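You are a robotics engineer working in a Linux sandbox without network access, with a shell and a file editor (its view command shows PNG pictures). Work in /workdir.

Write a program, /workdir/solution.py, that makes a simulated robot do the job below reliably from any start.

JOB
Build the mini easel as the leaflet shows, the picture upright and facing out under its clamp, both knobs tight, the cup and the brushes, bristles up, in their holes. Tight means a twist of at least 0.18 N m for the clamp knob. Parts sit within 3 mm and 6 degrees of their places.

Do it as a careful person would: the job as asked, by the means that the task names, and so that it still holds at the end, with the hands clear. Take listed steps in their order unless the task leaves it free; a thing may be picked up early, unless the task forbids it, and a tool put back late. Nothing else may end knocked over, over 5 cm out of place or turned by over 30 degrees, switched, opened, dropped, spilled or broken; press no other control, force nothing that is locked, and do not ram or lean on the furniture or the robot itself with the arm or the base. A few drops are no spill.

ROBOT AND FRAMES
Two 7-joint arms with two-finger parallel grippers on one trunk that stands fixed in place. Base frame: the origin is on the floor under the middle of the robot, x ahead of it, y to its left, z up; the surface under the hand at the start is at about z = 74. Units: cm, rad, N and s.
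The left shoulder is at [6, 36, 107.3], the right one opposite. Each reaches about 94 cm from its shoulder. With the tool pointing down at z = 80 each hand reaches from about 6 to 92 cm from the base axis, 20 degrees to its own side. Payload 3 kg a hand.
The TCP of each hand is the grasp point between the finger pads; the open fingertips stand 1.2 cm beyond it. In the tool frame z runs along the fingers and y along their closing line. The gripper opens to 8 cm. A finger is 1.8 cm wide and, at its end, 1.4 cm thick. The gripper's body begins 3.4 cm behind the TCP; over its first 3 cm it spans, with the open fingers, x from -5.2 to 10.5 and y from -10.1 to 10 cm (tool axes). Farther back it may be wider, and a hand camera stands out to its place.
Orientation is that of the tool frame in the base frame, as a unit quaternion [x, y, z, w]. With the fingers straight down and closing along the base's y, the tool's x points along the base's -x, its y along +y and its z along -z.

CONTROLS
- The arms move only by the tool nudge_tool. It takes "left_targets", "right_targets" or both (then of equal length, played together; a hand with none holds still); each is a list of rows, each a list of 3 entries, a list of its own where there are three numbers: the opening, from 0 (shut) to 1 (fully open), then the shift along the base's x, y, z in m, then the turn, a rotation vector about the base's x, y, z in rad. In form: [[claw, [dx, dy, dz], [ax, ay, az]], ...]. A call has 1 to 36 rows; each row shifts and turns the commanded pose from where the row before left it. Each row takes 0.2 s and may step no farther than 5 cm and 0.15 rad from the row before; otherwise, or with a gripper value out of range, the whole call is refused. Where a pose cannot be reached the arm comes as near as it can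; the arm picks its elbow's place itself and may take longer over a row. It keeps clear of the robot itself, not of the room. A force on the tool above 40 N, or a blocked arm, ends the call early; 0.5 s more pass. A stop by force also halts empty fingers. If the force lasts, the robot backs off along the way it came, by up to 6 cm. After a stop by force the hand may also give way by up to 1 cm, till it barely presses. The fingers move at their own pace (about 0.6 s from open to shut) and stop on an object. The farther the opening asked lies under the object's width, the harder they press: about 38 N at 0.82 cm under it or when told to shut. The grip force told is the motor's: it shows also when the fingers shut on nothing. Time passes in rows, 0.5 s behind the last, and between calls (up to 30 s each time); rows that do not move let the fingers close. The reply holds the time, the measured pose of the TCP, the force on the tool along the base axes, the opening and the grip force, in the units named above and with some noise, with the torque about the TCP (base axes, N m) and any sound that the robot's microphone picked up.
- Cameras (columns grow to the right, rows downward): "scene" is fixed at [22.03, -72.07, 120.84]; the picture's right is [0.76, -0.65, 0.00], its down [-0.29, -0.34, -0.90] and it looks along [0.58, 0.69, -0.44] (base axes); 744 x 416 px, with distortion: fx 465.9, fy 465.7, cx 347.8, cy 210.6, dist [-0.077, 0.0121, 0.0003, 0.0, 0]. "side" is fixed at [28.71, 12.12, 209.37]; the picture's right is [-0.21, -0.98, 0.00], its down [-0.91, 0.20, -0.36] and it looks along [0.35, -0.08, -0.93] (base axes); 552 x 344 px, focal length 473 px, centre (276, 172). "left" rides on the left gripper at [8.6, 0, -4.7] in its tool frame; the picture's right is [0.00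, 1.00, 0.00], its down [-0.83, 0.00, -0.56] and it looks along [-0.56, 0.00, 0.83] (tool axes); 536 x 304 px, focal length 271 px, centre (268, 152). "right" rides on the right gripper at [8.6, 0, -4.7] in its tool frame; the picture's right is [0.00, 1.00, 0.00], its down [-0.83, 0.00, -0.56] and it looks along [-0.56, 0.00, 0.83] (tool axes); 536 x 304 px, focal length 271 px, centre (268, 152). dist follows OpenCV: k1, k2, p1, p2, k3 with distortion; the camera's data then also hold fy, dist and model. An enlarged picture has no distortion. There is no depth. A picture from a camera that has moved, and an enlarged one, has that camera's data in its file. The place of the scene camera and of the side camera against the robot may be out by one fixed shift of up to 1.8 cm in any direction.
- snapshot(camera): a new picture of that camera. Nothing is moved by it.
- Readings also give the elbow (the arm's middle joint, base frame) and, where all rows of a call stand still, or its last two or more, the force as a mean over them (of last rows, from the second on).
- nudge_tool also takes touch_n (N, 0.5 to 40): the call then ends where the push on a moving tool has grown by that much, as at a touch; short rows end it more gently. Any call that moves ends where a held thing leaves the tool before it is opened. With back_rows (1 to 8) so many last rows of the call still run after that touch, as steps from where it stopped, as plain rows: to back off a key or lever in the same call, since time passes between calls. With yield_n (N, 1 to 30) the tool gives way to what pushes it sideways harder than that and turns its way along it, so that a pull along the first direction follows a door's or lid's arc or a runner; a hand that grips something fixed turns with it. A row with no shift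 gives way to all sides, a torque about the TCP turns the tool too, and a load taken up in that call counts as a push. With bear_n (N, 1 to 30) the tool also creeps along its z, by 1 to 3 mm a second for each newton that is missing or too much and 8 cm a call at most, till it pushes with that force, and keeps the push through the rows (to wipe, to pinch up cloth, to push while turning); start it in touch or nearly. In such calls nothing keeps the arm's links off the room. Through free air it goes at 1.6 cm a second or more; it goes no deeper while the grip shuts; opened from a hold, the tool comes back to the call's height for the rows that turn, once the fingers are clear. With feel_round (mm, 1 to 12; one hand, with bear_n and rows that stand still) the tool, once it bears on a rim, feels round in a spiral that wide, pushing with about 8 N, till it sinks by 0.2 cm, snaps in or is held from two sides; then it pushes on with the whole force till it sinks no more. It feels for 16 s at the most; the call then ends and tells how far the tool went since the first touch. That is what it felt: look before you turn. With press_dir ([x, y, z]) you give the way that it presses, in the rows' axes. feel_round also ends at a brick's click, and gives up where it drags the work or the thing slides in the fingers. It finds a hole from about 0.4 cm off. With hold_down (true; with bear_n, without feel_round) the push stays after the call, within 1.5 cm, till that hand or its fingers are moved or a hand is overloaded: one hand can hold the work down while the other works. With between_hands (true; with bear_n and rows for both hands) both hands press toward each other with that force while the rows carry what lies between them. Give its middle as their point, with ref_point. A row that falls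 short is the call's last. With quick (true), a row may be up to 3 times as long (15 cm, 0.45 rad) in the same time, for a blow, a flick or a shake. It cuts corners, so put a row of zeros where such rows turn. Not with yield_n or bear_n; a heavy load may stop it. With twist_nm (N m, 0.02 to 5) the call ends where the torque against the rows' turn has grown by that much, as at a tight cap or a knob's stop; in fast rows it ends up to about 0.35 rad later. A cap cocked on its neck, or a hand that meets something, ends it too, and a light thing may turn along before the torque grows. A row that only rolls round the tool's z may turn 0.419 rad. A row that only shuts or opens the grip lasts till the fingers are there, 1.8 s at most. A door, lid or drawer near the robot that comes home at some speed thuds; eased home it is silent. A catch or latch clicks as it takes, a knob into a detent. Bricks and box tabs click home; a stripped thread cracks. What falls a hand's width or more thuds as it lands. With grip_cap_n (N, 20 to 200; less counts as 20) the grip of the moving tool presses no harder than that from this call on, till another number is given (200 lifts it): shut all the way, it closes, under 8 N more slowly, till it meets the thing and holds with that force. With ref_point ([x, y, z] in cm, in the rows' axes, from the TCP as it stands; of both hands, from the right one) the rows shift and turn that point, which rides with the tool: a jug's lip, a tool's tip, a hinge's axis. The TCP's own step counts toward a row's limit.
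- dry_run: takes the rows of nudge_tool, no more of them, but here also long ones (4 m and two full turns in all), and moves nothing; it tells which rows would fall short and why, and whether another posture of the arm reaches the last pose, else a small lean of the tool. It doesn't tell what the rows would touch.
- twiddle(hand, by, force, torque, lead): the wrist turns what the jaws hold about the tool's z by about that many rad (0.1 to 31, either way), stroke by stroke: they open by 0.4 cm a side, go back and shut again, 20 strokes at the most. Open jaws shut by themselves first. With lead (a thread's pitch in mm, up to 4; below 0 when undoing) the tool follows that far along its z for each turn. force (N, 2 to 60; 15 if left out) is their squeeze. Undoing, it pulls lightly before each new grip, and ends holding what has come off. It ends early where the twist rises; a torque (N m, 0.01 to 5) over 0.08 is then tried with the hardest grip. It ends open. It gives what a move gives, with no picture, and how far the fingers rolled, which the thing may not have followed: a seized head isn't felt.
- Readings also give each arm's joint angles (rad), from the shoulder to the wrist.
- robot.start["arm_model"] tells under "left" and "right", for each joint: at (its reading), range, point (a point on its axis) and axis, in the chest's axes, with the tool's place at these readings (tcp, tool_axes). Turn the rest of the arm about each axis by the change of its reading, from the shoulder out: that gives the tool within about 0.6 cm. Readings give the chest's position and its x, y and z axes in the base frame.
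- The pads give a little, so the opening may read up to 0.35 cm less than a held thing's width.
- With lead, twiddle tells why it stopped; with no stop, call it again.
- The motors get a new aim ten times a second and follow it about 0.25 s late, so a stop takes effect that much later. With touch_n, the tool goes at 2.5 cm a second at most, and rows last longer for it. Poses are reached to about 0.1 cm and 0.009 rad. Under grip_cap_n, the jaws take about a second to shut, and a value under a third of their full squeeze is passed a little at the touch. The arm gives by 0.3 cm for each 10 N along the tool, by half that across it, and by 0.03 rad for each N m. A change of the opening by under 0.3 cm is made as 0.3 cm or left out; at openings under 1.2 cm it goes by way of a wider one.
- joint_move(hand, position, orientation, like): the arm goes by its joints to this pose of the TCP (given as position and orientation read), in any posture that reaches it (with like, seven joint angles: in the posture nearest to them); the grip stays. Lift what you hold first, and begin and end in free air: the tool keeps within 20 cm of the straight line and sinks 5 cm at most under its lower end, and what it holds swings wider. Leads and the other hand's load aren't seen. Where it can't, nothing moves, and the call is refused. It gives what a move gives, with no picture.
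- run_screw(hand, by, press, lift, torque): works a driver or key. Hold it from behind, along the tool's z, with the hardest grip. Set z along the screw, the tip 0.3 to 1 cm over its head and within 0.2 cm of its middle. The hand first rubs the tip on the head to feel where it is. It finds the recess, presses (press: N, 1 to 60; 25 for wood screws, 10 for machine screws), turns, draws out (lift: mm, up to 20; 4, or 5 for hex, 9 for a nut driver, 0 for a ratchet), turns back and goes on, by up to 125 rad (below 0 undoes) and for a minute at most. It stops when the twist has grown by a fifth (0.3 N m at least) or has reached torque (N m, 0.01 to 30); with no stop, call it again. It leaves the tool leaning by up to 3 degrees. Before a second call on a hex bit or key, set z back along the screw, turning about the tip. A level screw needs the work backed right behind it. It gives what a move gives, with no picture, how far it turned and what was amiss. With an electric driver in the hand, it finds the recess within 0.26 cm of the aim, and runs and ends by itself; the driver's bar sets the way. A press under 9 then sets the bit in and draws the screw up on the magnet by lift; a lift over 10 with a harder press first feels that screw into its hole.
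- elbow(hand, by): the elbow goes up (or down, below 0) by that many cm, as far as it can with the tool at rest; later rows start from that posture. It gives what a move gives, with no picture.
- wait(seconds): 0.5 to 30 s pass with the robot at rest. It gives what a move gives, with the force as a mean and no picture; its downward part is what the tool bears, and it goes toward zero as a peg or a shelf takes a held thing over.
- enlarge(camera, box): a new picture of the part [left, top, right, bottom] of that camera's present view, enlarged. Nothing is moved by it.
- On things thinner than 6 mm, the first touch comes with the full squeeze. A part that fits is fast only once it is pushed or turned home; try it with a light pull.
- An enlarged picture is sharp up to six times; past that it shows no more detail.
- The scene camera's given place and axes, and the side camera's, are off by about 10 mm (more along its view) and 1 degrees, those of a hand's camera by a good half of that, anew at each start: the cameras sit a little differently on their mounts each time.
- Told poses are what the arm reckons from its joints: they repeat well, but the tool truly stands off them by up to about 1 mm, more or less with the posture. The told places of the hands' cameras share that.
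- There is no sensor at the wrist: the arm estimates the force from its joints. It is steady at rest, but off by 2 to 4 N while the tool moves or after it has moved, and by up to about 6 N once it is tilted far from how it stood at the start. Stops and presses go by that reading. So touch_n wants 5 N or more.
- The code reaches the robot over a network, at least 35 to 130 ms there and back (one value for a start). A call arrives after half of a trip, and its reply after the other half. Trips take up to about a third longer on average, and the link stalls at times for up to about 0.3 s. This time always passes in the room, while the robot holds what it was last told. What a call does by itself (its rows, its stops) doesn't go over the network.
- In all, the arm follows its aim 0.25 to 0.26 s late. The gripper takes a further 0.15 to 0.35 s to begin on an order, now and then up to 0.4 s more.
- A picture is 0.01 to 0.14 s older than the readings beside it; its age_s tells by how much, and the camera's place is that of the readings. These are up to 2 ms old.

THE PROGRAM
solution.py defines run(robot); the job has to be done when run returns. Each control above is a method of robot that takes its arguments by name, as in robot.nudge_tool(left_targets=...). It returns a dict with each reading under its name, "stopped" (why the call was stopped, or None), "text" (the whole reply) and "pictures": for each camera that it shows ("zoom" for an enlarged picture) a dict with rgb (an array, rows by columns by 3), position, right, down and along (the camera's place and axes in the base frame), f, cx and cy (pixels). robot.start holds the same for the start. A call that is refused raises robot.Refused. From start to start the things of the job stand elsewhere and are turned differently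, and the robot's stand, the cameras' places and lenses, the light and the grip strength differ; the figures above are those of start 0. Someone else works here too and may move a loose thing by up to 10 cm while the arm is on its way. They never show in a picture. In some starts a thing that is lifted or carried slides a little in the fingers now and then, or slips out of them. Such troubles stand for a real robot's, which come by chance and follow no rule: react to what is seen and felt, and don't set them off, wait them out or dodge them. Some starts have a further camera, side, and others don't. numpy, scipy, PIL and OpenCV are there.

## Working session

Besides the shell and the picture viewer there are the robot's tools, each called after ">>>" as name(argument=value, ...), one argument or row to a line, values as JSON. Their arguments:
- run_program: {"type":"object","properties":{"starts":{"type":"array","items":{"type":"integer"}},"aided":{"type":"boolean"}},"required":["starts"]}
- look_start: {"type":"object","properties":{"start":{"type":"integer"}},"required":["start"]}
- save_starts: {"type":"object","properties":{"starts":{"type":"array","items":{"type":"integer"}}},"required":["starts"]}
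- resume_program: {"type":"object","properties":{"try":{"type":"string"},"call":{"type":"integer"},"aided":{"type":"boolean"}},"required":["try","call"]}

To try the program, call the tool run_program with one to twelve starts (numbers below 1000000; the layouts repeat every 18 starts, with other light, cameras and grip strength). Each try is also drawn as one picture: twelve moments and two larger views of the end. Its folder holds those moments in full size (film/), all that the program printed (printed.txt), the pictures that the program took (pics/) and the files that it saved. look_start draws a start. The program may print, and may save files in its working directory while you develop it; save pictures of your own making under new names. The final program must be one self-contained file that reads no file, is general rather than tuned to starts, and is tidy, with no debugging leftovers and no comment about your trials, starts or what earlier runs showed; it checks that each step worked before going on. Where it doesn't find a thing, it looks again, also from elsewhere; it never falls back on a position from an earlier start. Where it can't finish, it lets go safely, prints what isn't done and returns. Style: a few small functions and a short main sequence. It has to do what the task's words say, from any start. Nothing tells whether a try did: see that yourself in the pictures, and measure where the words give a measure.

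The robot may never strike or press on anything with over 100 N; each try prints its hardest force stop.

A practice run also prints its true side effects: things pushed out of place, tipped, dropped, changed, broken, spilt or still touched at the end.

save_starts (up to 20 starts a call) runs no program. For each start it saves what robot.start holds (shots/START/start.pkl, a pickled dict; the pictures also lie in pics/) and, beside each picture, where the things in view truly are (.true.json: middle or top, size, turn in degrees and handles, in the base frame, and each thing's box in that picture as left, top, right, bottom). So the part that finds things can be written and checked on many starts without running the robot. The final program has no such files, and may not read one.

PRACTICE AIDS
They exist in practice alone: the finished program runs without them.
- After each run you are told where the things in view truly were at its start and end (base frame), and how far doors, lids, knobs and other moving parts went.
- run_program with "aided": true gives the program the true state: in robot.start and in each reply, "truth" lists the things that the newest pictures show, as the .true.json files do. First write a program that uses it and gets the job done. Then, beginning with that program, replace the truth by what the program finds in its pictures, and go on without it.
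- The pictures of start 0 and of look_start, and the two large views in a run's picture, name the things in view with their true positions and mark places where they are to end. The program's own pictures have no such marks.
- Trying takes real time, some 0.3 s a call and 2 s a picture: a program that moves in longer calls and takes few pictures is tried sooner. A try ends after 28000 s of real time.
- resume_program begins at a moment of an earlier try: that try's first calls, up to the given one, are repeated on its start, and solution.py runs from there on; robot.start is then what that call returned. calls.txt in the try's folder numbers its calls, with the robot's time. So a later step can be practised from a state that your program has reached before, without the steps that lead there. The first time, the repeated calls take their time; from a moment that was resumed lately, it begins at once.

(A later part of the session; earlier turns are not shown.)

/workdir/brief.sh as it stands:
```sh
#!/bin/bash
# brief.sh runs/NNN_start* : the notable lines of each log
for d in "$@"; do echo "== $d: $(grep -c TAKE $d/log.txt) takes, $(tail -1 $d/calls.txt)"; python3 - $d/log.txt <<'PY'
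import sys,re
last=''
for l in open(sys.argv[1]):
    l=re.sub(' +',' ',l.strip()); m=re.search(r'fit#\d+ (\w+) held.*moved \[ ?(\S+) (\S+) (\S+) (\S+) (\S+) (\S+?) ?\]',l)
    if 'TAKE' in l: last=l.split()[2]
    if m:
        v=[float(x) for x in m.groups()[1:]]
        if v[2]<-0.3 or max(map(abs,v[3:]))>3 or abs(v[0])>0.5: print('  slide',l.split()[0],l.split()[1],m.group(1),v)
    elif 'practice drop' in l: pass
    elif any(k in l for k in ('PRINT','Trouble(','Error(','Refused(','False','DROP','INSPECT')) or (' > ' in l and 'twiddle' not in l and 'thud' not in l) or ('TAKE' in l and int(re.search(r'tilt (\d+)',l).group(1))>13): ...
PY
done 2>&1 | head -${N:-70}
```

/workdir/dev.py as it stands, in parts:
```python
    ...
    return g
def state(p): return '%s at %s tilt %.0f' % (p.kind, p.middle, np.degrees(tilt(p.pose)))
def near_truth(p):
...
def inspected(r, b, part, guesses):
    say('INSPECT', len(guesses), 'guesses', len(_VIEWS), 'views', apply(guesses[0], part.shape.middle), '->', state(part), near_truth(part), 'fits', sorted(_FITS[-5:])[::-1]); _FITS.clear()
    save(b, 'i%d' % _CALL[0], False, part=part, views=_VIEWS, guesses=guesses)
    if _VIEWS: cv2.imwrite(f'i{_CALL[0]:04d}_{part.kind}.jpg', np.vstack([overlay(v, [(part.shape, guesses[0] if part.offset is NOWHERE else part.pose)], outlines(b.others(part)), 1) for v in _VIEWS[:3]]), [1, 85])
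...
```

>>> run_program(
  starts=[3,8,14,15],
  aided=true,
)

```text
start 3: the program ran to its end; ended at 2662 s after 1639 calls; force stops 0; side effects: easel knob is still touched; picture: runs/042_start3/film.png
truly, at the start (base frame, cm): easel base middle [62.2, -11.7, 76.7], turned 16.0 degrees; easel post middle [66.1, 27.4, 85.7], turned -88.0 degrees; spacer block middle [39.3, 19.2, 75.1], turned -116.0 degrees; stubby brush middle [66.4, 16.9, 81.1], turned -88.0 degrees; easel post middle [66.3, 21.9, 85.7], turned -88.0 degrees; spacer block middle [44.0, 8.9, 75.1], turned 153.0 degrees; stubby brush middle [66.6, 12.4, 81.1], turned -88.0 degrees; canvas ledge middle [44.4, 34.7, 74.9], turned -96.0 degrees; posy canvas middle [68.6, -36.6, 80.1], turned -94.0 degrees; canvas clamp middle [56.9, -34.8, 74.8], turned -93.0 degrees; top rail middle [40.2, -33.8, 74.6], turned 71.0 degrees; dipping cup middle [44.4, -0.2, 76.4], turned -89.0 degrees; clamp knob middle [82.1, -4.9, 74.9], turned 96.0 degrees; clamp knob middle [49.7, 10.1, 74.9], turned 83.0 degrees; parts holder middle [66.4, 19.9, 75.5], turned -88.0 degrees; canvas holder middle [68.6, -36.6, 75.3], turned -94.0 degrees
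truly, at the end (base frame, cm): 
RuntimeError: the knob cannot be found

start 8: the program ran to its end; ended at 1359 s after 892 calls; force stops 0; side effects: none; picture: runs/042_start8/film.png
truly, at the start (base frame, cm): easel base middle [64.3, -7.5, 76.7], turned -21.0 degrees; easel post middle [73.6, 23.7, 85.7], turned -61.0 degrees; spacer block middle [38.5, 5.8, 75.1], turned 176.0 degrees; stubby brush middle [78.6, 14.5, 81.1], turned -61.0 degrees; easel post middle [76.2, 18.9, 85.7], turned -61.0 degrees; spacer block middle [48.3, -7.9, 75.1], turned 99.0 degrees; stubby brush middle [80.7, 10.5, 81.1], turned -61.0 degrees; canvas ledge middle [56.7, 16.9, 74.9], turned 136.0 degrees; posy canvas middle [67.6, -33.0, 80.1], turned -99.0 degrees; canvas clamp middle [57.7, -32.6, 74.8], turned 90.0 degrees; top rail middle [44.1, -33.2, 74.6], turned -131.0 degrees; dipping cup middle [39.3, -6.2, 76.4], turned 100.0 degrees; clamp knob middle [53.1, 31.6, 74.9], turned 68.0 degrees; clamp knob middle [43.0, -16.7, 74.9], turned -144.0 degrees; parts holder middle [77.2, 17.1, 75.5], turned -61.0 degrees; canvas holder middle [67.6, -33.0, 75.3], turned -99.0 degrees
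truly, at the end (base frame, cm): easel base middle [57.8, -4.1, 76.7], turned -89.0 degrees; easel post middle [62.7, -10.0, 86.8], turned 1.0 degrees; spacer block middle [38.5, 5.8, 75.1], turned 176.0 degrees; stubby brush middle [78.6, 14.5, 81.1], turned -61.0 degrees; easel post middle [57.6, 15.7, 76.0], turned -178.0 degrees; spacer block middle [50.0, -52.0, 75.1], turned -135.0 degrees; stubby brush middle [80.7, 10.5, 81.1], turned -61.0 degrees; canvas ledge middle [56.7, 17.6, 74.9], turned 140.0 degrees; posy canvas middle [67.6, -33.0, 80.1], turned -99.0 degrees; canvas clamp middle [57.7, -32.6, 74.8], turned 90.0 degrees; top rail middle [44.1, -33.2, 74.6], turned -131.0 degrees; dipping cup middle [39.3, -6.2, 76.4], turned 100.0 degrees; clamp knob middle [53.1, 31.6, 74.9], turned 68.0 degrees; clamp knob middle [43.0, -16.7, 74.9], turned -144.0 degrees

start 14: the program ran to its end; ended at 3406 s after 1980 calls; force stops 0; side effects: easel post on the floor; picture: runs/042_start14/film.png
truly, at the start (base frame, cm): easel base middle [77.1, 6.3, 76.7], turned -136.0 degrees; easel post middle [78.1, 39.7, 85.7], turned -104.0 degrees; spacer block middle [49.4, 17.6, 75.1], turned 13.0 degrees; stubby brush middle [75.5, 29.5, 81.1], turned -104.0 degrees; easel post middle [76.7, 34.3, 85.7], turned -104.0 degrees; spacer block middle [48.9, 40.4, 75.1], turned -58.0 degrees; stubby brush middle [74.4, 25.1, 81.1], turned -104.0 degrees; canvas ledge middle [64.6, 31.7, 74.9], turned 95.0 degrees; posy canvas middle [82.1, -18.6, 80.1], turned -105.0 degrees; canvas clamp middle [72.4, -24.6, 74.8], turned -90.0 degrees; top rail middle [61.8, -30.3, 74.6], turned -110.0 degrees; dipping cup middle [49.8, -1.0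, 76.4], turned 63.0 degrees; clamp knob middle [54.9, 13.1, 74.9], turned 145.0 degrees; clamp knob middle [60.4, 2.5, 74.9], turned -165.0 degrees; parts holder middle [76.2, 32.4, 75.5], turned -104.0 degrees; canvas holder middle [82.1, -18.6, 75.3], turned -105.0 degrees
truly, at the end (base frame, cm): easel base middle [57.7, -3.9, 76.7], turned -90.0 degrees; easel post middle [62.5, 1.9, 86.8], turned -91.0 degrees; spacer block middle [49.8, -47.8, 75.1], turned -104.0 degrees; stubby brush middle [75.5, 29.5, 81.1], turned -104.0 degrees; easel post middle [25.9, -18.0, 0.8], turned 129.0 degrees; spacer block middle [61.4, 2.0, 80.2], turned -91.0 degrees; stubby brush middle [74.4, 25.1, 81.1], turned -104.0 degrees; canvas ledge middle [65.9, 52.1, 74.9], turned -135.0 degrees; posy canvas middle [82.1, -18.6, 80.1], turned -105.0 degrees; canvas clamp middle [73.9, -44.0, 74.8], turned -90.0 degrees; top rail middle [61.8, -30.3, 74.6], turned -110.0 degrees; dipping cup middle [57.9, 28.0, 76.4], turned 93.0 degrees; clamp knob middle [54.9, 13.1, 74.9], turned 145.0 degrees; clamp knob middle [49.9, -28.1, 74.9], turned 21.0 degrees; canvas holder middle [82.1, -18.6, 75.3], turned -105.0 degrees; easel leaflet middle [102.1, -18.2, 87.3], turned -89.0 degrees
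RuntimeError: the cup cannot be found

start 15: the program ran to its end; ended at 2574 s after 1705 calls; force stops 0; side effects: none; picture: runs/042_start15/film.png
truly, at the start (base frame, cm): easel base middle [65.7, 6.6, 76.7], turned 79.0 degrees; easel post middle [59.9, 39.0, 85.7], turned -67.0 degrees; spacer block middle [45.7, -4.5, 75.1], turned -20.0 degrees; stubby brush middle [64.0, 29.3, 81.1], turned -67.0 degrees; easel post middle [62.1, 33.9, 85.7], turned -67.0 degrees; spacer block middle [51.5, 15.0, 75.1], turned 6.0 degrees; stubby brush middle [65.8, 25.2, 81.1], turned -67.0 degrees; canvas ledge middle [40.9, 36.4, 74.9], turned 96.0 degrees; posy canvas middle [67.3, -21.7, 80.1], turned -114.0 degrees; canvas clamp middle [52.9, -22.7, 74.8], turned 108.0 degrees; top rail middle [40.8, -26.1, 74.6], turned -116.0 degrees; dipping cup middle [37.2, -6.0, 76.4], turned 176.0 degrees; clamp knob middle [44.2, 1.2, 74.9], turned 131.0 degrees; clamp knob middle [72.4, -9.7, 74.9], turned -115.0 degrees; canvas holder middle [67.3, -21.7, 75.3], turned -114.0 degrees; easel leaflet middle [86.5, -29.4, 87.3], turned -89.0 degrees
truly, at the end (base frame, cm): easel base middle [58.2, -0.1, 76.7], turned -90.0 degrees; easel post middle [62.9, -6.1, 86.8], turned -90.0 degrees; spacer block middle [61.8, -6.1, 80.2], turned 179.0 degrees; stubby brush middle [64.0, 29.3, 81.1], turned -67.0 degrees; easel post middle [63.0, 5.9, 86.8], turned 180.0 degrees; spacer block middle [61.8, 5.9, 80.2], turned 89.0 degrees; stubby brush middle [65.8, 25.2, 81.1], turned -67.0 degrees; canvas ledge middle [61.2, -0.1, 82.4], turned -90.0 degrees; posy canvas middle [61.6, -0.1, 88.2], turned -90.0 degrees; canvas clamp middle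 [63.5, 0.0, 93.8], turned -91.0 degrees; top rail middle [64.9, 0.0, 96.6], turned -91.0 degrees; dipping cup middle [36.7, -6.0, 76.4], turned 175.0 degrees; clamp knob middle [33.8, 7.8, 74.9], turned -52.0 degrees; clamp knob middle [66.0, -39.9, 74.9], turned 94.0 degrees
```

```bash
cd /workdir; ./brief.sh runs/042_* | cut -c1-220
```

```text
== runs/042_start14: 18 takes, 1980 3406.2 s enlarge
  [281] DROP post at [63.77 -8.58 92.36] tilt 10
  [372] INSPECT 12 guesses 6 views [58.07 28.02 76.77] -> cup at [57.96 27.98 76.4 ] tilt 0 [([57.9, 28.0, 76.4], 0)] fits ['0.94/707', '0.94/705', '0.94/705', '0.94/704', '0.92/499']
  [395] INSPECT 30 guesses 5 views [71.64 -9.87 78.13] -> post at [71.45 -9.85 77.58] tilt 76 [([73.4, -9.8, 77.0], 104)] fits ['0.63/365', '0.63/361', '0.63/361', '0.63/359', '0.62/357']
  [395] TAKE post right merit 0.57 from [82.45 -9.73] tilt 76 to [54.84 -1.59 95.96] tilt 16 tool z [ 0.06 0.02 -1. ] [-0.31 0.78 -0.54]
  [408] TAKE post left merit 0.87 from [54.84 -1.59] tilt 16 to [60.69 -9.99 75.56] tilt 10 tool z [ 0.07 -0.49 -0.87] [ 0.08 0. -1. ]
  [629] PRINT Trying again: the post does not go in.
  [725] INSPECT 30 guesses 6 views [57.78 27.98 77.05] -> cup at [57.95 27.98 76.4 ] tilt 0 [([57.9, 28.0, 76.4], 0)] fits ['0.93/692', '0.93/692', '0.93/691', '0.92/688', '0.92/688']
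  [748] INSPECT 30 guesses 5 views [72.66 -9.84 76.22] -> post at [74.18 -9.71 75.63] tilt 95 [([74.1, -9.7, 75.5], 95)] fits ['0.72/344', '0.71/348', '0.70/347', '0.70/347', '0.69/370']
  [748] TAKE post right merit 0.76 from [62.85 -9.78] tilt 95 to [ 40.01 -14.4 97.26] tilt 47 tool z [-0.08 0.04 -1. ] [-0.24 0.72 -0.65]
  [760] TAKE post left merit 0.87 from [ 40.01 -14.4 ] tilt 47 to [60.39 -9.99 75.74] tilt 10 tool z [-0.14 -0.85 -0.51] [ 0.08 -0. -1. ]
  [807] DROP post at [ 65.13 6.1 102.4 ] tilt 9
  [898] INSPECT 30 guesses 6 views [58.02 27.9 77.02] -> cup at [57.95 27.97 76.4 ] tilt 0 [([57.9, 28.0, 76.4], 0)] fits ['0.89/652', '0.89/649', '0.89/649', '0.89/649', '0.89/648']
  [902] INSPECT 30 guesses 1 views [79.03 -0.24 75.14] -> post at [77.71 0.52 75.29] tilt 90 [([79.5, -0.2, 74.8], 90)] fits ['0.75/95', '0.69/81', '0.69/81', '0.66/78', '0.66/78']
  [902] TAKE post left merit 0.89 from [88.75 -2.16] tilt 90 to [ 37.58 7.7 103.85] tilt 43 tool z [ 0.3 -0.09 -0.95] [-0.55 -0.59 -0.59]
  [914] TAKE post right merit 0.79 from [37.58 7.7 ] tilt 43 to [60.54 2.03 75.75] tilt 10 tool z [-0.38 0.57 -0.73] [-0.17 0. -0.98]
  [919] PRINT Trying again: the post is not where it was expected.
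  [1012] INSPECT 27 guesses 6 views [57.9 27.85 77.27] -> cup at [57.96 27.99 76.4 ] tilt 0 [([57.9, 28.0, 76.4], 0)] fits ['0.92/683', '0.92/682', '0.92/681', '0.92/679', '0.91/676']
  [1032] INSPECT 30 guesses 5 views [56.94 -3.59 74.69] -> post at [-1000. 0. 11.36] tilt 0 [([25.9, -18.0, 0.8], 90), ([62.4, -10.0, 86.8], 11)] fits ['0.24/-14', '0.24/-12', '0.22/-15', '0.20/-22', '0.18/-21']
  [1059] INSPECT 30 guesses 6 views [ 61.43 -28.82 76.41] -> post at [-1000. 0. 11.36] tilt 0 [([25.9, -18.0, 0.8], 90), ([62.4, -10.0, 86.8], 11)] fits ['0.34/46', '0.34/45', '0.33/20', '0.29/-8', '0.24/-42']
  [1083] INSPECT 30 guesses 6 views [ 61.82 -10.13 85.03] -> post at [-1000. 0. 11.36] tilt 0 [([25.9, -18.0, 0.8], 90), ([62.4, -10.0, 86.8], 11)] fits ['0.55/125', '0.54/148', '0.54/148', '0.54/147', '0.54/146']
  [1154] INSPECT 11 guesses 6 views [57.92 27.99 76.89] -> cup at [57.95 27.99 76.4 ] tilt 0 [([57.9, 28.0, 76.4], 0)] fits ['0.93/691', '0.93/691', '0.93/689', '0.92/687', '0.92/686']
  [1174] INSPECT 30 guesses 5 views [57.03 -3.47 74.86] -> post at [-1000. 0. 11.36] tilt 0 [([25.9, -18.0, 0.8], 90), ([62.4, -10.0, 86.8], 11)] fits ['0.31/1', '0.25/-12', '0.23/-14', '0.19/-19', '0.18/-20']
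  [1201] INSPECT 30 guesses 6 views [ 61.95 -27.96 76.06] -> post at [-1000. 0. 11.36] tilt 0 [([25.9, -18.0, 0.8], 90), ([62.4, -10.0, 86.8], 11)] fits ['0.44/66', '0.43/62', '0.41/90', '0.41/90', '0.40/51']
  [1225] INSPECT 30 guesses 6 views [ 62.08 -10.23 84.87] -> post at [-1000. 0. 11.36] tilt 0 [([25.9, -18.0, 0.8], 90), ([62.4, -10.0, 86.8], 11)] fits ['0.56/162', '0.55/162', '0.55/162', '0.55/162', '0.50/137']
  [1300] INSPECT 15 guesses 6 views [57.9 28.07 76.89] -> cup at [57.94 27.98 76.4 ] tilt 0 [([57.9, 28.0, 76.4], 0)] fits ['0.93/700', '0.93/699', '0.93/698', '0.93/696', '0.92/689']
  [1316] INSPECT 30 guesses 4 views [60.35 -3.86 75.77] -> post at [-1000. 0. 11.36] tilt 0 [([25.9, -18.0, 0.8], 90), ([62.4, -10.0, 86.8], 11)] fits ['0.32/4', '0.30/1', '0.30/-1', '0.26/-6', '0.26/-6']
  [1343] INSPECT 30 guesses 6 views [ 62.2 -27.9 75.71] -> post at [-1000. 0. 11.36] tilt 0 [([25.9, -18.0, 0.8], 90), ([62.4, -10.0, 86.8], 11)] fits ['0.50/100', '0.34/18', '0.33/28', '0.27/-28', '0.24/-33']
  [1367] INSPECT 30 guesses 6 views [61.99 -9.89 84.87] -> post at [62.34 -9.96 86.23] tilt 10 [([62.4, -10.0, 86.8], 11)] fits ['0.59/152', '0.57/133', '0.55/155', '0.55/155', '0.55/152']
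  [1471] DROP spacer at [ 52.88 11.42 101.31] tilt 2
  [1559] INSPECT 23 guesses 6 views [57.98 28. 76.97] -> cup at [57.96 27.99 76.4 ] tilt 0 [([57.9, 28.0, 76.4], 0)] fits ['0.88/644', '0.88/643', '0.88/640', '0.88/639', '0.88/637']
  [1583] INSPECT 7 guesses 6 views [46.46 14.68 76.1 ] -> spacer at [46.52 14.67 75.63] tilt 90 [([46.4, 14.7, 75.5], 90)] fits ['0.77/592', '0.77/591', '0.77/591', '0.77/591', '0.77/590']
  [1583] TAKE spacer right merit 0.69 from [45.58 15.24] tilt 90 to [ 50.46 -48.12 74.58] tilt 23 tool z [-0.38 0.23 -0.89] [-0.62 0.16 -0.77]
  [1686] INSPECT 30 guesses 6 views [ 62.85 -26.41 75.89] -> cup at [-1000. 0. 2.4] tilt 0 [([57.9, 28.0, 76.4], 0)] fits ['0.15/-113', '0.11/-117', '0.07/-151', '0.06/-165', '0.06/-149']
  [1706] INSPECT 30 guesses 5 views [ 73.45 -39.51 76.15] -> cup at [-1000. 0. 2.4] tilt 0 [([57.9, 28.0, 76.4], 0)] fits ['0.28/-12', '0.23/-38', '0.23/-35', '0.21/-53', '0.13/-92']
  [1726] INSPECT 30 guesses 5 views [ 73.99 -40. 76.04] -> cup at [-1000. 0. 2.4] tilt 0 [([57.9, 28.0, 76.4], 0)] fits ['0.32/8', '0.31/4', '0.28/-12', '0.27/-19', '0.26/-23']
  [1750] INSPECT 17 guesses 6 views [ 49.74 -47.78 75.63] -> spacer at [ 49.88 -47.83 75.1 ] tilt 0 [([49.8, -47.8, 75.1], 0)] fits ['0.73/517', '0.73/517', '0.73/516', '0.73/516', '0.73/513']
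  [1828] INSPECT 30 guesses 6 views [ 62.75 -25.96 76.39] -> cup at [-1000. 0. 2.4] tilt 0 [([57.9, 28.0, 76.4], 0)] fits ['0.22/-55', '0.19/-82', '0.18/-90', '0.17/-92', '0.17/-91']
  [1848] INSPECT 30 guesses 5 views [ 73.45 -38.6 76.7 ] -> cup at [-1000. 0. 2.4] tilt 0 [([57.9, 28.0, 76.4], 0)] fits ['0.29/-5', '0.27/-12', '0.26/-17', '0.23/-35', '0.18/-53']
  [1868] INSPECT 30 guesses 5 views [ 73.72 -40.96 75.98] -> cup at [-1000. 0. 2.4] tilt 0 [([57.9, 28.0, 76.4], 0)] fits ['0.33/13', '0.30/-1', '0.26/-24', '0.25/-28', '0.22/-43']
  [1940] INSPECT 30 guesses 6 views [ 59.97 -33.91 76.04] -> cup at [-1000. 0. 2.4] tilt 0 [([57.9, 28.0, 76.4], 0)] fits ['0.16/-119', '0.13/-120', '0.12/-120', '0.09/-150', '0.09/-144']
  [1960] INSPECT 30 guesses 5 views [ 73.5 -39.56 75.81] -> cup at [-1000. 0. 2.4] tilt 0 [([57.9, 28.0, 76.4], 0)] fits ['0.26/-25', '0.22/-43', '0.22/-43', '0.22/-41', '0.21/-42']
  [1980] INSPECT 30 guesses 5 views [ 73.16 -41.17 75.9 ] -> cup at [-1000. 0. 2.4] tilt 0 [([57.9, 28.0, 76.4], 0)] fits ['0.34/21', '0.28/-11', '0.27/-17', '0.26/-21', '0.24/-33']
  [1980] run:1573 persist:1560 install:1547 make_way:1461 move:1358 _fail_fast:1703 RuntimeError('the cup cannot be found')
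== runs/042_start15: 17 takes, 1705 2573.8 s wait
  [216] DROP post at [ 46.95 21.11 101.61] tilt 6
  [307] INSPECT 16 guesses 6 views [42.05 0.83 75.18] -> knob at [42.22 0.7 75.24] tilt 90 [([42.3, 0.6, 75.3], 90)] fits ['0.91/452', '0.56/192', '0.34/22', '0.29/-6', '0.28/-13']
  [331] INSPECT 30 guesses 6 views [39.09 3.25 75.21] -> post at [39.11 2.72 74.79] tilt 90 [([39.2, 2.6, 74.8], 90)] fits ['0.85/649', '0.85/649', '0.85/646', '0.85/645', '0.85/645']
  [331] TAKE post left merit 0.62 from [37.98 14.03] tilt 90 to [ 41.01 7.87 101.47] tilt 45 tool z [-0.02 0.16 -0.99] [-0.27 -0.6 -0.75]
  [343] TAKE post right merit 1.00 from [41.01 7.87] tilt 45 to [60.67 -6.03 75.56] tilt 10 tool z [-0.15 0.69 -0.7 ] [-0.17 0. -0.98]
  [394] DROP post at [ 63.81 5.96 102.35] tilt 10
  [469] INSPECT 30 guesses 2 views [75.49 7.17 76.03] -> post at [77.17 6.81 75.36] tilt 94 [([77.2, 6.7, 75.5], 94)] fits ['0.83/217', '0.83/216', '0.81/209', '0.71/189', '0.71/189']
  [469] TAKE post left merit 0.90 from [66. 8.7] tilt 94 to [55.82 9.13 96.1 ] tilt 40 tool z [ 0.08 -0.01 -1. ] [ 0.11 -0.85 -0.51]
  [481] TAKE post right merit 0.70 from [55.82 9.13] tilt 40 to [60.72 5.98 75.68] tilt 10 tool z [-0.07 0.81 -0.58] [ 0.08 -0. -1. ]
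  [532] DROP spacer at [ 64.6 6.38 101.14] tilt 9
  [623] INSPECT 30 guesses 6 views [36.23 -5.94 75.66] -> spacer at [-1000. 0. 1.1] tilt 0 [([45.7, -4.5, 75.1], 0), ([61.8, 6.0, 80.2], 10)] fits ['0.42/27', '0.42/12', '0.41/27', '0.41/20', '0.36/9']
  [647] INSPECT 30 guesses 6 views [61.83 6.1 80.42] -> spacer at [61.74 6.06 80.12] tilt 10 [([61.8, 6.0, 80.2], 10)] fits ['0.84/406', '0.83/410', '0.83/410', '0.83/404', '0.83/403']
  [661] DROP spacer at [ 46.17 -4.47 101.16] tilt 0
  [749] INSPECT 9 guesses 6 views [38.12 11.32 75.58] -> spacer at [38.13 11.32 75.1 ] tilt 0 [([38.3, 11.3, 75.1], 0)] fits ['0.73/531', '0.73/531', '0.73/531', '0.73/530', '0.41/126']
  [801] DROP ledge at [ 64.34 -0.04 106.31] tilt 11
  [892] INSPECT 30 guesses 6 views [61.71 28.31 81.3 ] -> ledge at [-1000. 0. 0.94] tilt 0 [([61.1, -0.1, 82.4], 10)] fits ['0.27/-27', '0.26/-33', '0.22/-69', '0.20/-86', '0.18/-103']
  [915] INSPECT 30 guesses 5 views [59.56 0.24 81.58] -> ledge at [-1000. 0. 0.94] tilt 0 [([61.1, -0.1, 82.4], 10)] fits ['0.42/110', '0.39/73', '0.33/18', '0.32/17', '0.24/-33']
  [930] INSPECT 30 guesses 3 views [61.14 0.25 79.6 ] -> ledge at [-1000. 0. 0.94] tilt 0 [([61.1, -0.1, 82.4], 10)] fits ['0.60/50', '0.40/69', '0.36/17', '0.34/16', '0.27/-6']
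  [1006] INSPECT 30 guesses 6 views [61.79 29.95 79.03] -> ledge at [-1000. 0. 0.94] tilt 0 [([61.1, -0.1, 82.4], 10)] fits ['0.35/37', '0.20/-71', '0.18/-94', '0.18/-82', '0.13/-136']
  [1026] INSPECT 30 guesses 5 views [60.59 0.02 80.69] -> ledge at [61.03 -0.01 82.35] tilt 9 [([61.1, -0.1, 82.4], 10)] fits ['0.90/645', '0.53/155', '0.52/148', '0.46/187', '0.42/130']
  [1077] DROP clamp at [ 52.86 -22.69 82.36] tilt 0
  [1168] INSPECT 30 guesses 6 views [ 52.91 -22.82 75.12] -> clamp at [ 52.96 -22.76 74.85] tilt 0 [([53.0, -22.8, 74.8], 0)] fits ['0.92/917', '0.92/917', '0.92/916', '0.92/916', '0.92/916']
  [1244] TAKE knob right merit 0.45 from [43.03 0.97] tilt 90 to [33.69 7.91 74.31] tilt 23 tool z [ 0.3 0.07 -0.95] [ 0.73 0.21 -0.65]
  [1344] INSPECT 9 guesses 6 views [33.4 7.86 75.57] -> knob at [-1000. 0. 0.95] tilt 0 [([33.8, 7.8, 74.9], 0), ([66.0, -39.9, 74.9], 0)] fits ['0.38/48', '0.30/2', '0.29/-6', '0.26/-30', '0.24/-38']
  [1364] INSPECT 26 guesses 5 views [58.52 1.98 96.11] -> knob at [-1000. 0. 0.95] tilt 0 [([33.8, 7.8, 74.9], 0), ([66.0, -39.9, 74.9], 0)] fits ['0.35/33', '0.33/17', '0.33/16', '0.29/-7', '0.29/-6']
```

```bash
cd /workdir; sed -i "s/'fits', sorted(_FITS\[-5:\])\[::-1\])/'fits', *sorted(_FITS[-5:])[:-3:-1])/; s/def state(p): return '%s at %s tilt %.0f' % (p.kind, p.middle, np.degrees(tilt(p.pose)))/def state(p): return p.kind + (' none' if p.offset is NOWHERE else ' at %s tilt %.0f' % (p.middle.round(1), np.degrees(tilt(p.pose))))/" dev.py; ./brief.sh runs/042_start8 runs/042_start3 | cut -c1-175 | sed 's/at \[-1000.*tilt 0 \[/none [/' | head -52; tail -3 runs/042_start15/log.txt | cut -c1-200; ./brief.sh runs/042_start15 | tail -7 | cut -c1-200
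```

```text
== runs/042_start8: 5 takes, 892 1358.6 s wait
  slide [222] fit#6 post [-0.53, 0.12, -0.02, 0.04, 0.98, -0.03]
  [252] DROP post at [64.2 3.01 92.16] tilt 9
  [327] INSPECT 30 guesses 2 views [72.84 -2.04 76.09] -> post at [72.84 -1.8 75.53] tilt 86 [([74.4, -3.1, 75.5], 94)] fits ['0.71/189', '0.71/188', '0.70/187', '0.60/131', '
  [327] TAKE post left merit 0.62 from [81.84 -8.69] tilt 86 to [ 44.75 0.95 103.32] tilt 37 tool z [ 0.04 -0.1 -0.99] [-0.28 -0.75 -0.6 ]
  [338] PRINT Trying again: the left hand did not arrive: stopped in row 21 (left hand): the held thing left the tool; the commanded pose is now the measured one.
  [426] INSPECT 9 guesses 6 views [56.34 16.87 76.4 ] -> post none [([57.6, 15.7, 76.0], 90), ([62.7, -10.0, 86.8], 11)] fits ['0.47/200', '0.47/200', '
  [453] INSPECT 9 guesses 6 views [59.35 -8.38 81.72] -> post none [([57.6, 15.7, 76.0], 90), ([62.7, -10.0, 86.8], 11)] fits ['0.27/-24', '0.19/-105', 
  [476] INSPECT 30 guesses 5 views [77.23 15.78 80.54] -> post none [([57.6, 15.7, 76.0], 90), ([62.7, -10.0, 86.8], 11)] fits ['0.25/-23', '0.24/-26', 
  [553] INSPECT 11 guesses 6 views [56.3 17.07 76.07] -> post none [([57.6, 15.7, 76.0], 90), ([62.7, -10.0, 86.8], 11)] fits ['0.51/225', '0.51/224', '
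  [573] INSPECT 30 guesses 5 views [75.7 16.41 80.54] -> post none [([57.6, 15.7, 76.0], 90), ([62.7, -10.0, 86.8], 11)] fits ['0.24/-42', '0.17/-65', '
  [597] INSPECT 11 guesses 6 views [62.43 1.9 75.95] -> post none [([57.6, 15.7, 76.0], 90), ([62.7, -10.0, 86.8], 11)] fits ['0.30/2', '0.25/-45', '0.2
  [673] INSPECT 30 guesses 6 views [56.98 -1.84 77.15] -> post none [([57.6, 15.7, 76.0], 90), ([62.7, -10.0, 86.8], 11)] fits ['0.25/-16', '0.21/-35', 
  [697] INSPECT 30 guesses 6 views [56.36 16.94 76.67] -> post at [56.07 17.19 75.9 ] tilt 90 [([57.6, 15.7, 76.0], 90)] fits ['0.61/354', '0.53/248', '0.53/247', '0.53/247', 
  [697] HANDOVER False
  [697] PRINT Trying again: no hand can bring the post to its place.
  [758] HANDOVER False
  [758] PRINT Trying again: no hand can bring the post to its place.
  [819] HANDOVER False
  [819] PRINT Trying again: no hand can bring the post to its place.
  [880] HANDOVER False
  [880] PRINT Trying again: no hand can bring the post to its place.
  [880] PRINT Stopped: no hand can bring the post to its place. Not in place: post, spacer, spacer, ledge, canvas, clamp, rail, knob, knob, cup, brush, brush
== runs/042_start3: 19 takes, 1639 2662.2 s enlarge
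  [286] DROP spacer at [ 39.36 19.1 101.1 ] tilt 1
  [374] INSPECT 14 guesses 6 views [39.55 18.81 75.51] -> spacer at [39.74 18.84 75.1 ] tilt 0 [([39.7, 18.9, 75.1], 0)] fits ['0.79/627', '0.79/626', '0.79/626', '0.79/625', 
  [571] PRINT Trying again: the fingers missed the rail.
  [659] INSPECT 30 guesses 6 views [ 45.69 -36.27 75.11] -> rail at [ 45.77 -36.06 74.6 ] tilt 0 [([45.8, -36.0, 74.6], 0)] fits ['0.90/689', '0.90/689', '0.90/689', '0.90/688
  [669] DROP rail at [ 52.3 -26.72 105.5 ] tilt 3
  [752] INSPECT 30 guesses 4 views [ 61.4 -24.12 75.28] -> rail at [ 61.49 -24.05 74.6 ] tilt 0 [([61.5, -24.0, 74.6], 180)] fits ['0.89/453', '0.89/453', '0.89/453', '0.89/45
  [892] DROP knob at [ 54.54 6.48 100.94] tilt 3
  [980] INSPECT 30 guesses 6 views [65.2 25.93 75.95] -> knob none [([46.0, -52.0, 74.9], 0), ([56.0, 12.2, 74.9], 180)] fits ['0.00/-0', '0.00/-0', '0.0
  [1004] INSPECT 25 guesses 6 views [55.68 12.2 75.06] -> knob at [56.04 12.15 74.94] tilt 180 [([56.0, 12.2, 74.9], 180)] fits ['0.88/480', '0.87/480', '0.75/247', '0.41/71',
  [1004] TAKE knob right merit 0.47 from [56.04 12.15] tilt 180 to [38.48 11.43 76.03] tilt 113 tool z [ 0.45 0.06 -0.89] [-0.42 0.49 -0.77]
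  [1102] INSPECT 16 guesses 6 views [38.06 11.63 75.67] -> knob at [38.36 11.63 75.27] tilt 90 [([38.4, 11.7, 75.3], 90)] fits ['0.82/380', '0.44/106', '0.32/19', '0.31/7', '0
  [1102] TAKE knob right merit 0.69 from [38.97 10.9 ] tilt 90 to [38.26 11.81 74.31] tilt 23 tool z [ 0.45 -0.54 -0.71] [-0.3 0.22 -0.93]
  [1203] INSPECT 18 guesses 6 views [37.79 11.82 75.53] -> knob at [38.13 11.69 74.95] tilt 0 [([38.1, 11.7, 74.9], 0)] fits ['0.93/342', '0.92/340', '0.51/173', '0.31/4', '0.
  [1260] DROP knob at [ 53.29 -38. 100.71] tilt 4
  [1344] INSPECT 26 guesses 5 views [59.25 -4.65 94.99] -> knob none [] fits ['0.29/-5', '0.27/-15', '0.26/-23', '0.26/-22', '0.22/-44']
  [1371] INSPECT 30 guesses 6 views [ 66.97 -37.5 74.82] -> knob none [([6.9, -8.3, 14.9], 180), ([64.9, -1.9, 98.2], 10)] fits ['0.22/-21', '0.18/-21', 
  [1395] INSPECT 30 guesses 6 views [ 66.9 -34.01 75.04] -> knob none [([6.9, -8.3, 14.9], 180), ([64.9, -1.9, 98.2], 10)] fits ['0.23/-19', '0.23/-13', 
  [1470] INSPECT 30 guesses 6 views [ 66.94 -37. 74.92] -> knob none [([6.9, -8.3, 14.9], 180), ([64.9, -1.9, 98.2], 10)] fits ['0.39/25', '0.38/21', '0.
  [1494] INSPECT 30 guesses 6 views [ 66.96 -36.4 74.88] -> knob none [([6.9, -8.3, 14.9], 180), ([64.9, -1.9, 98.2], 10)] fits ['0.46/13', '0.26/-7', '0
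  [1518] INSPECT 30 guesses 6 views [ 66.98 -37.44 74.84] -> knob none [] fits ['0.14/-24', '0.13/-37', '0.13/-35', '0.12/-23', '0.09/-36']
  [1591] INSPECT 30 guesses 6 views [ 66.52 -36.43 75.29] -> knob none [] fits ['0.28/-2', '0.25/-7', '0.14/-16', '0.09/-51', '0.04/-13']
  [1615] INSPECT 30 guesses 6 views [ 66.52 -36.56 75.27] -> knob none [] fits ['0.34/11', '0.21/-21', '0.15/-25', '0.12/-43', '0.07/-13']
  [1639] INSPECT 30 guesses 6 views [ 66.92 -35.9 74.96] -> knob none [] fits ['0.22/-15', '0.18/-16', '0.14/-33', '0.14/-23', '0.12/-18']
  [1639] run:1573 persist:1559 _fail_fast:1703 RuntimeError('the knob cannot be found')
[1693] PRINT Stopped: no hand can bring the knob to its place. Not in place: knob, knob, cup, brush, brush
[1693] SAVED c1693
[1693]   clear [(None, 3.52), (None, 3.74)] [ 35.95 -12.01 111.97]
  [1388] PRINT Trying again: no hand can bring the knob to its place.
  [1449] PRINT Trying again: no hand can bring the knob to its place.
  [1510] PRINT Trying again: no hand can bring the knob to its place.
  [1571] PRINT Trying again: no hand can bring the knob to its place.
  [1632] PRINT Trying again: no hand can bring the knob to its place.
  [1693] PRINT Trying again: no hand can bring the knob to its place.
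  [1693] PRINT Stopped: no hand can bring the knob to its place. Not in place: knob, knob, cup, brush, brush
```

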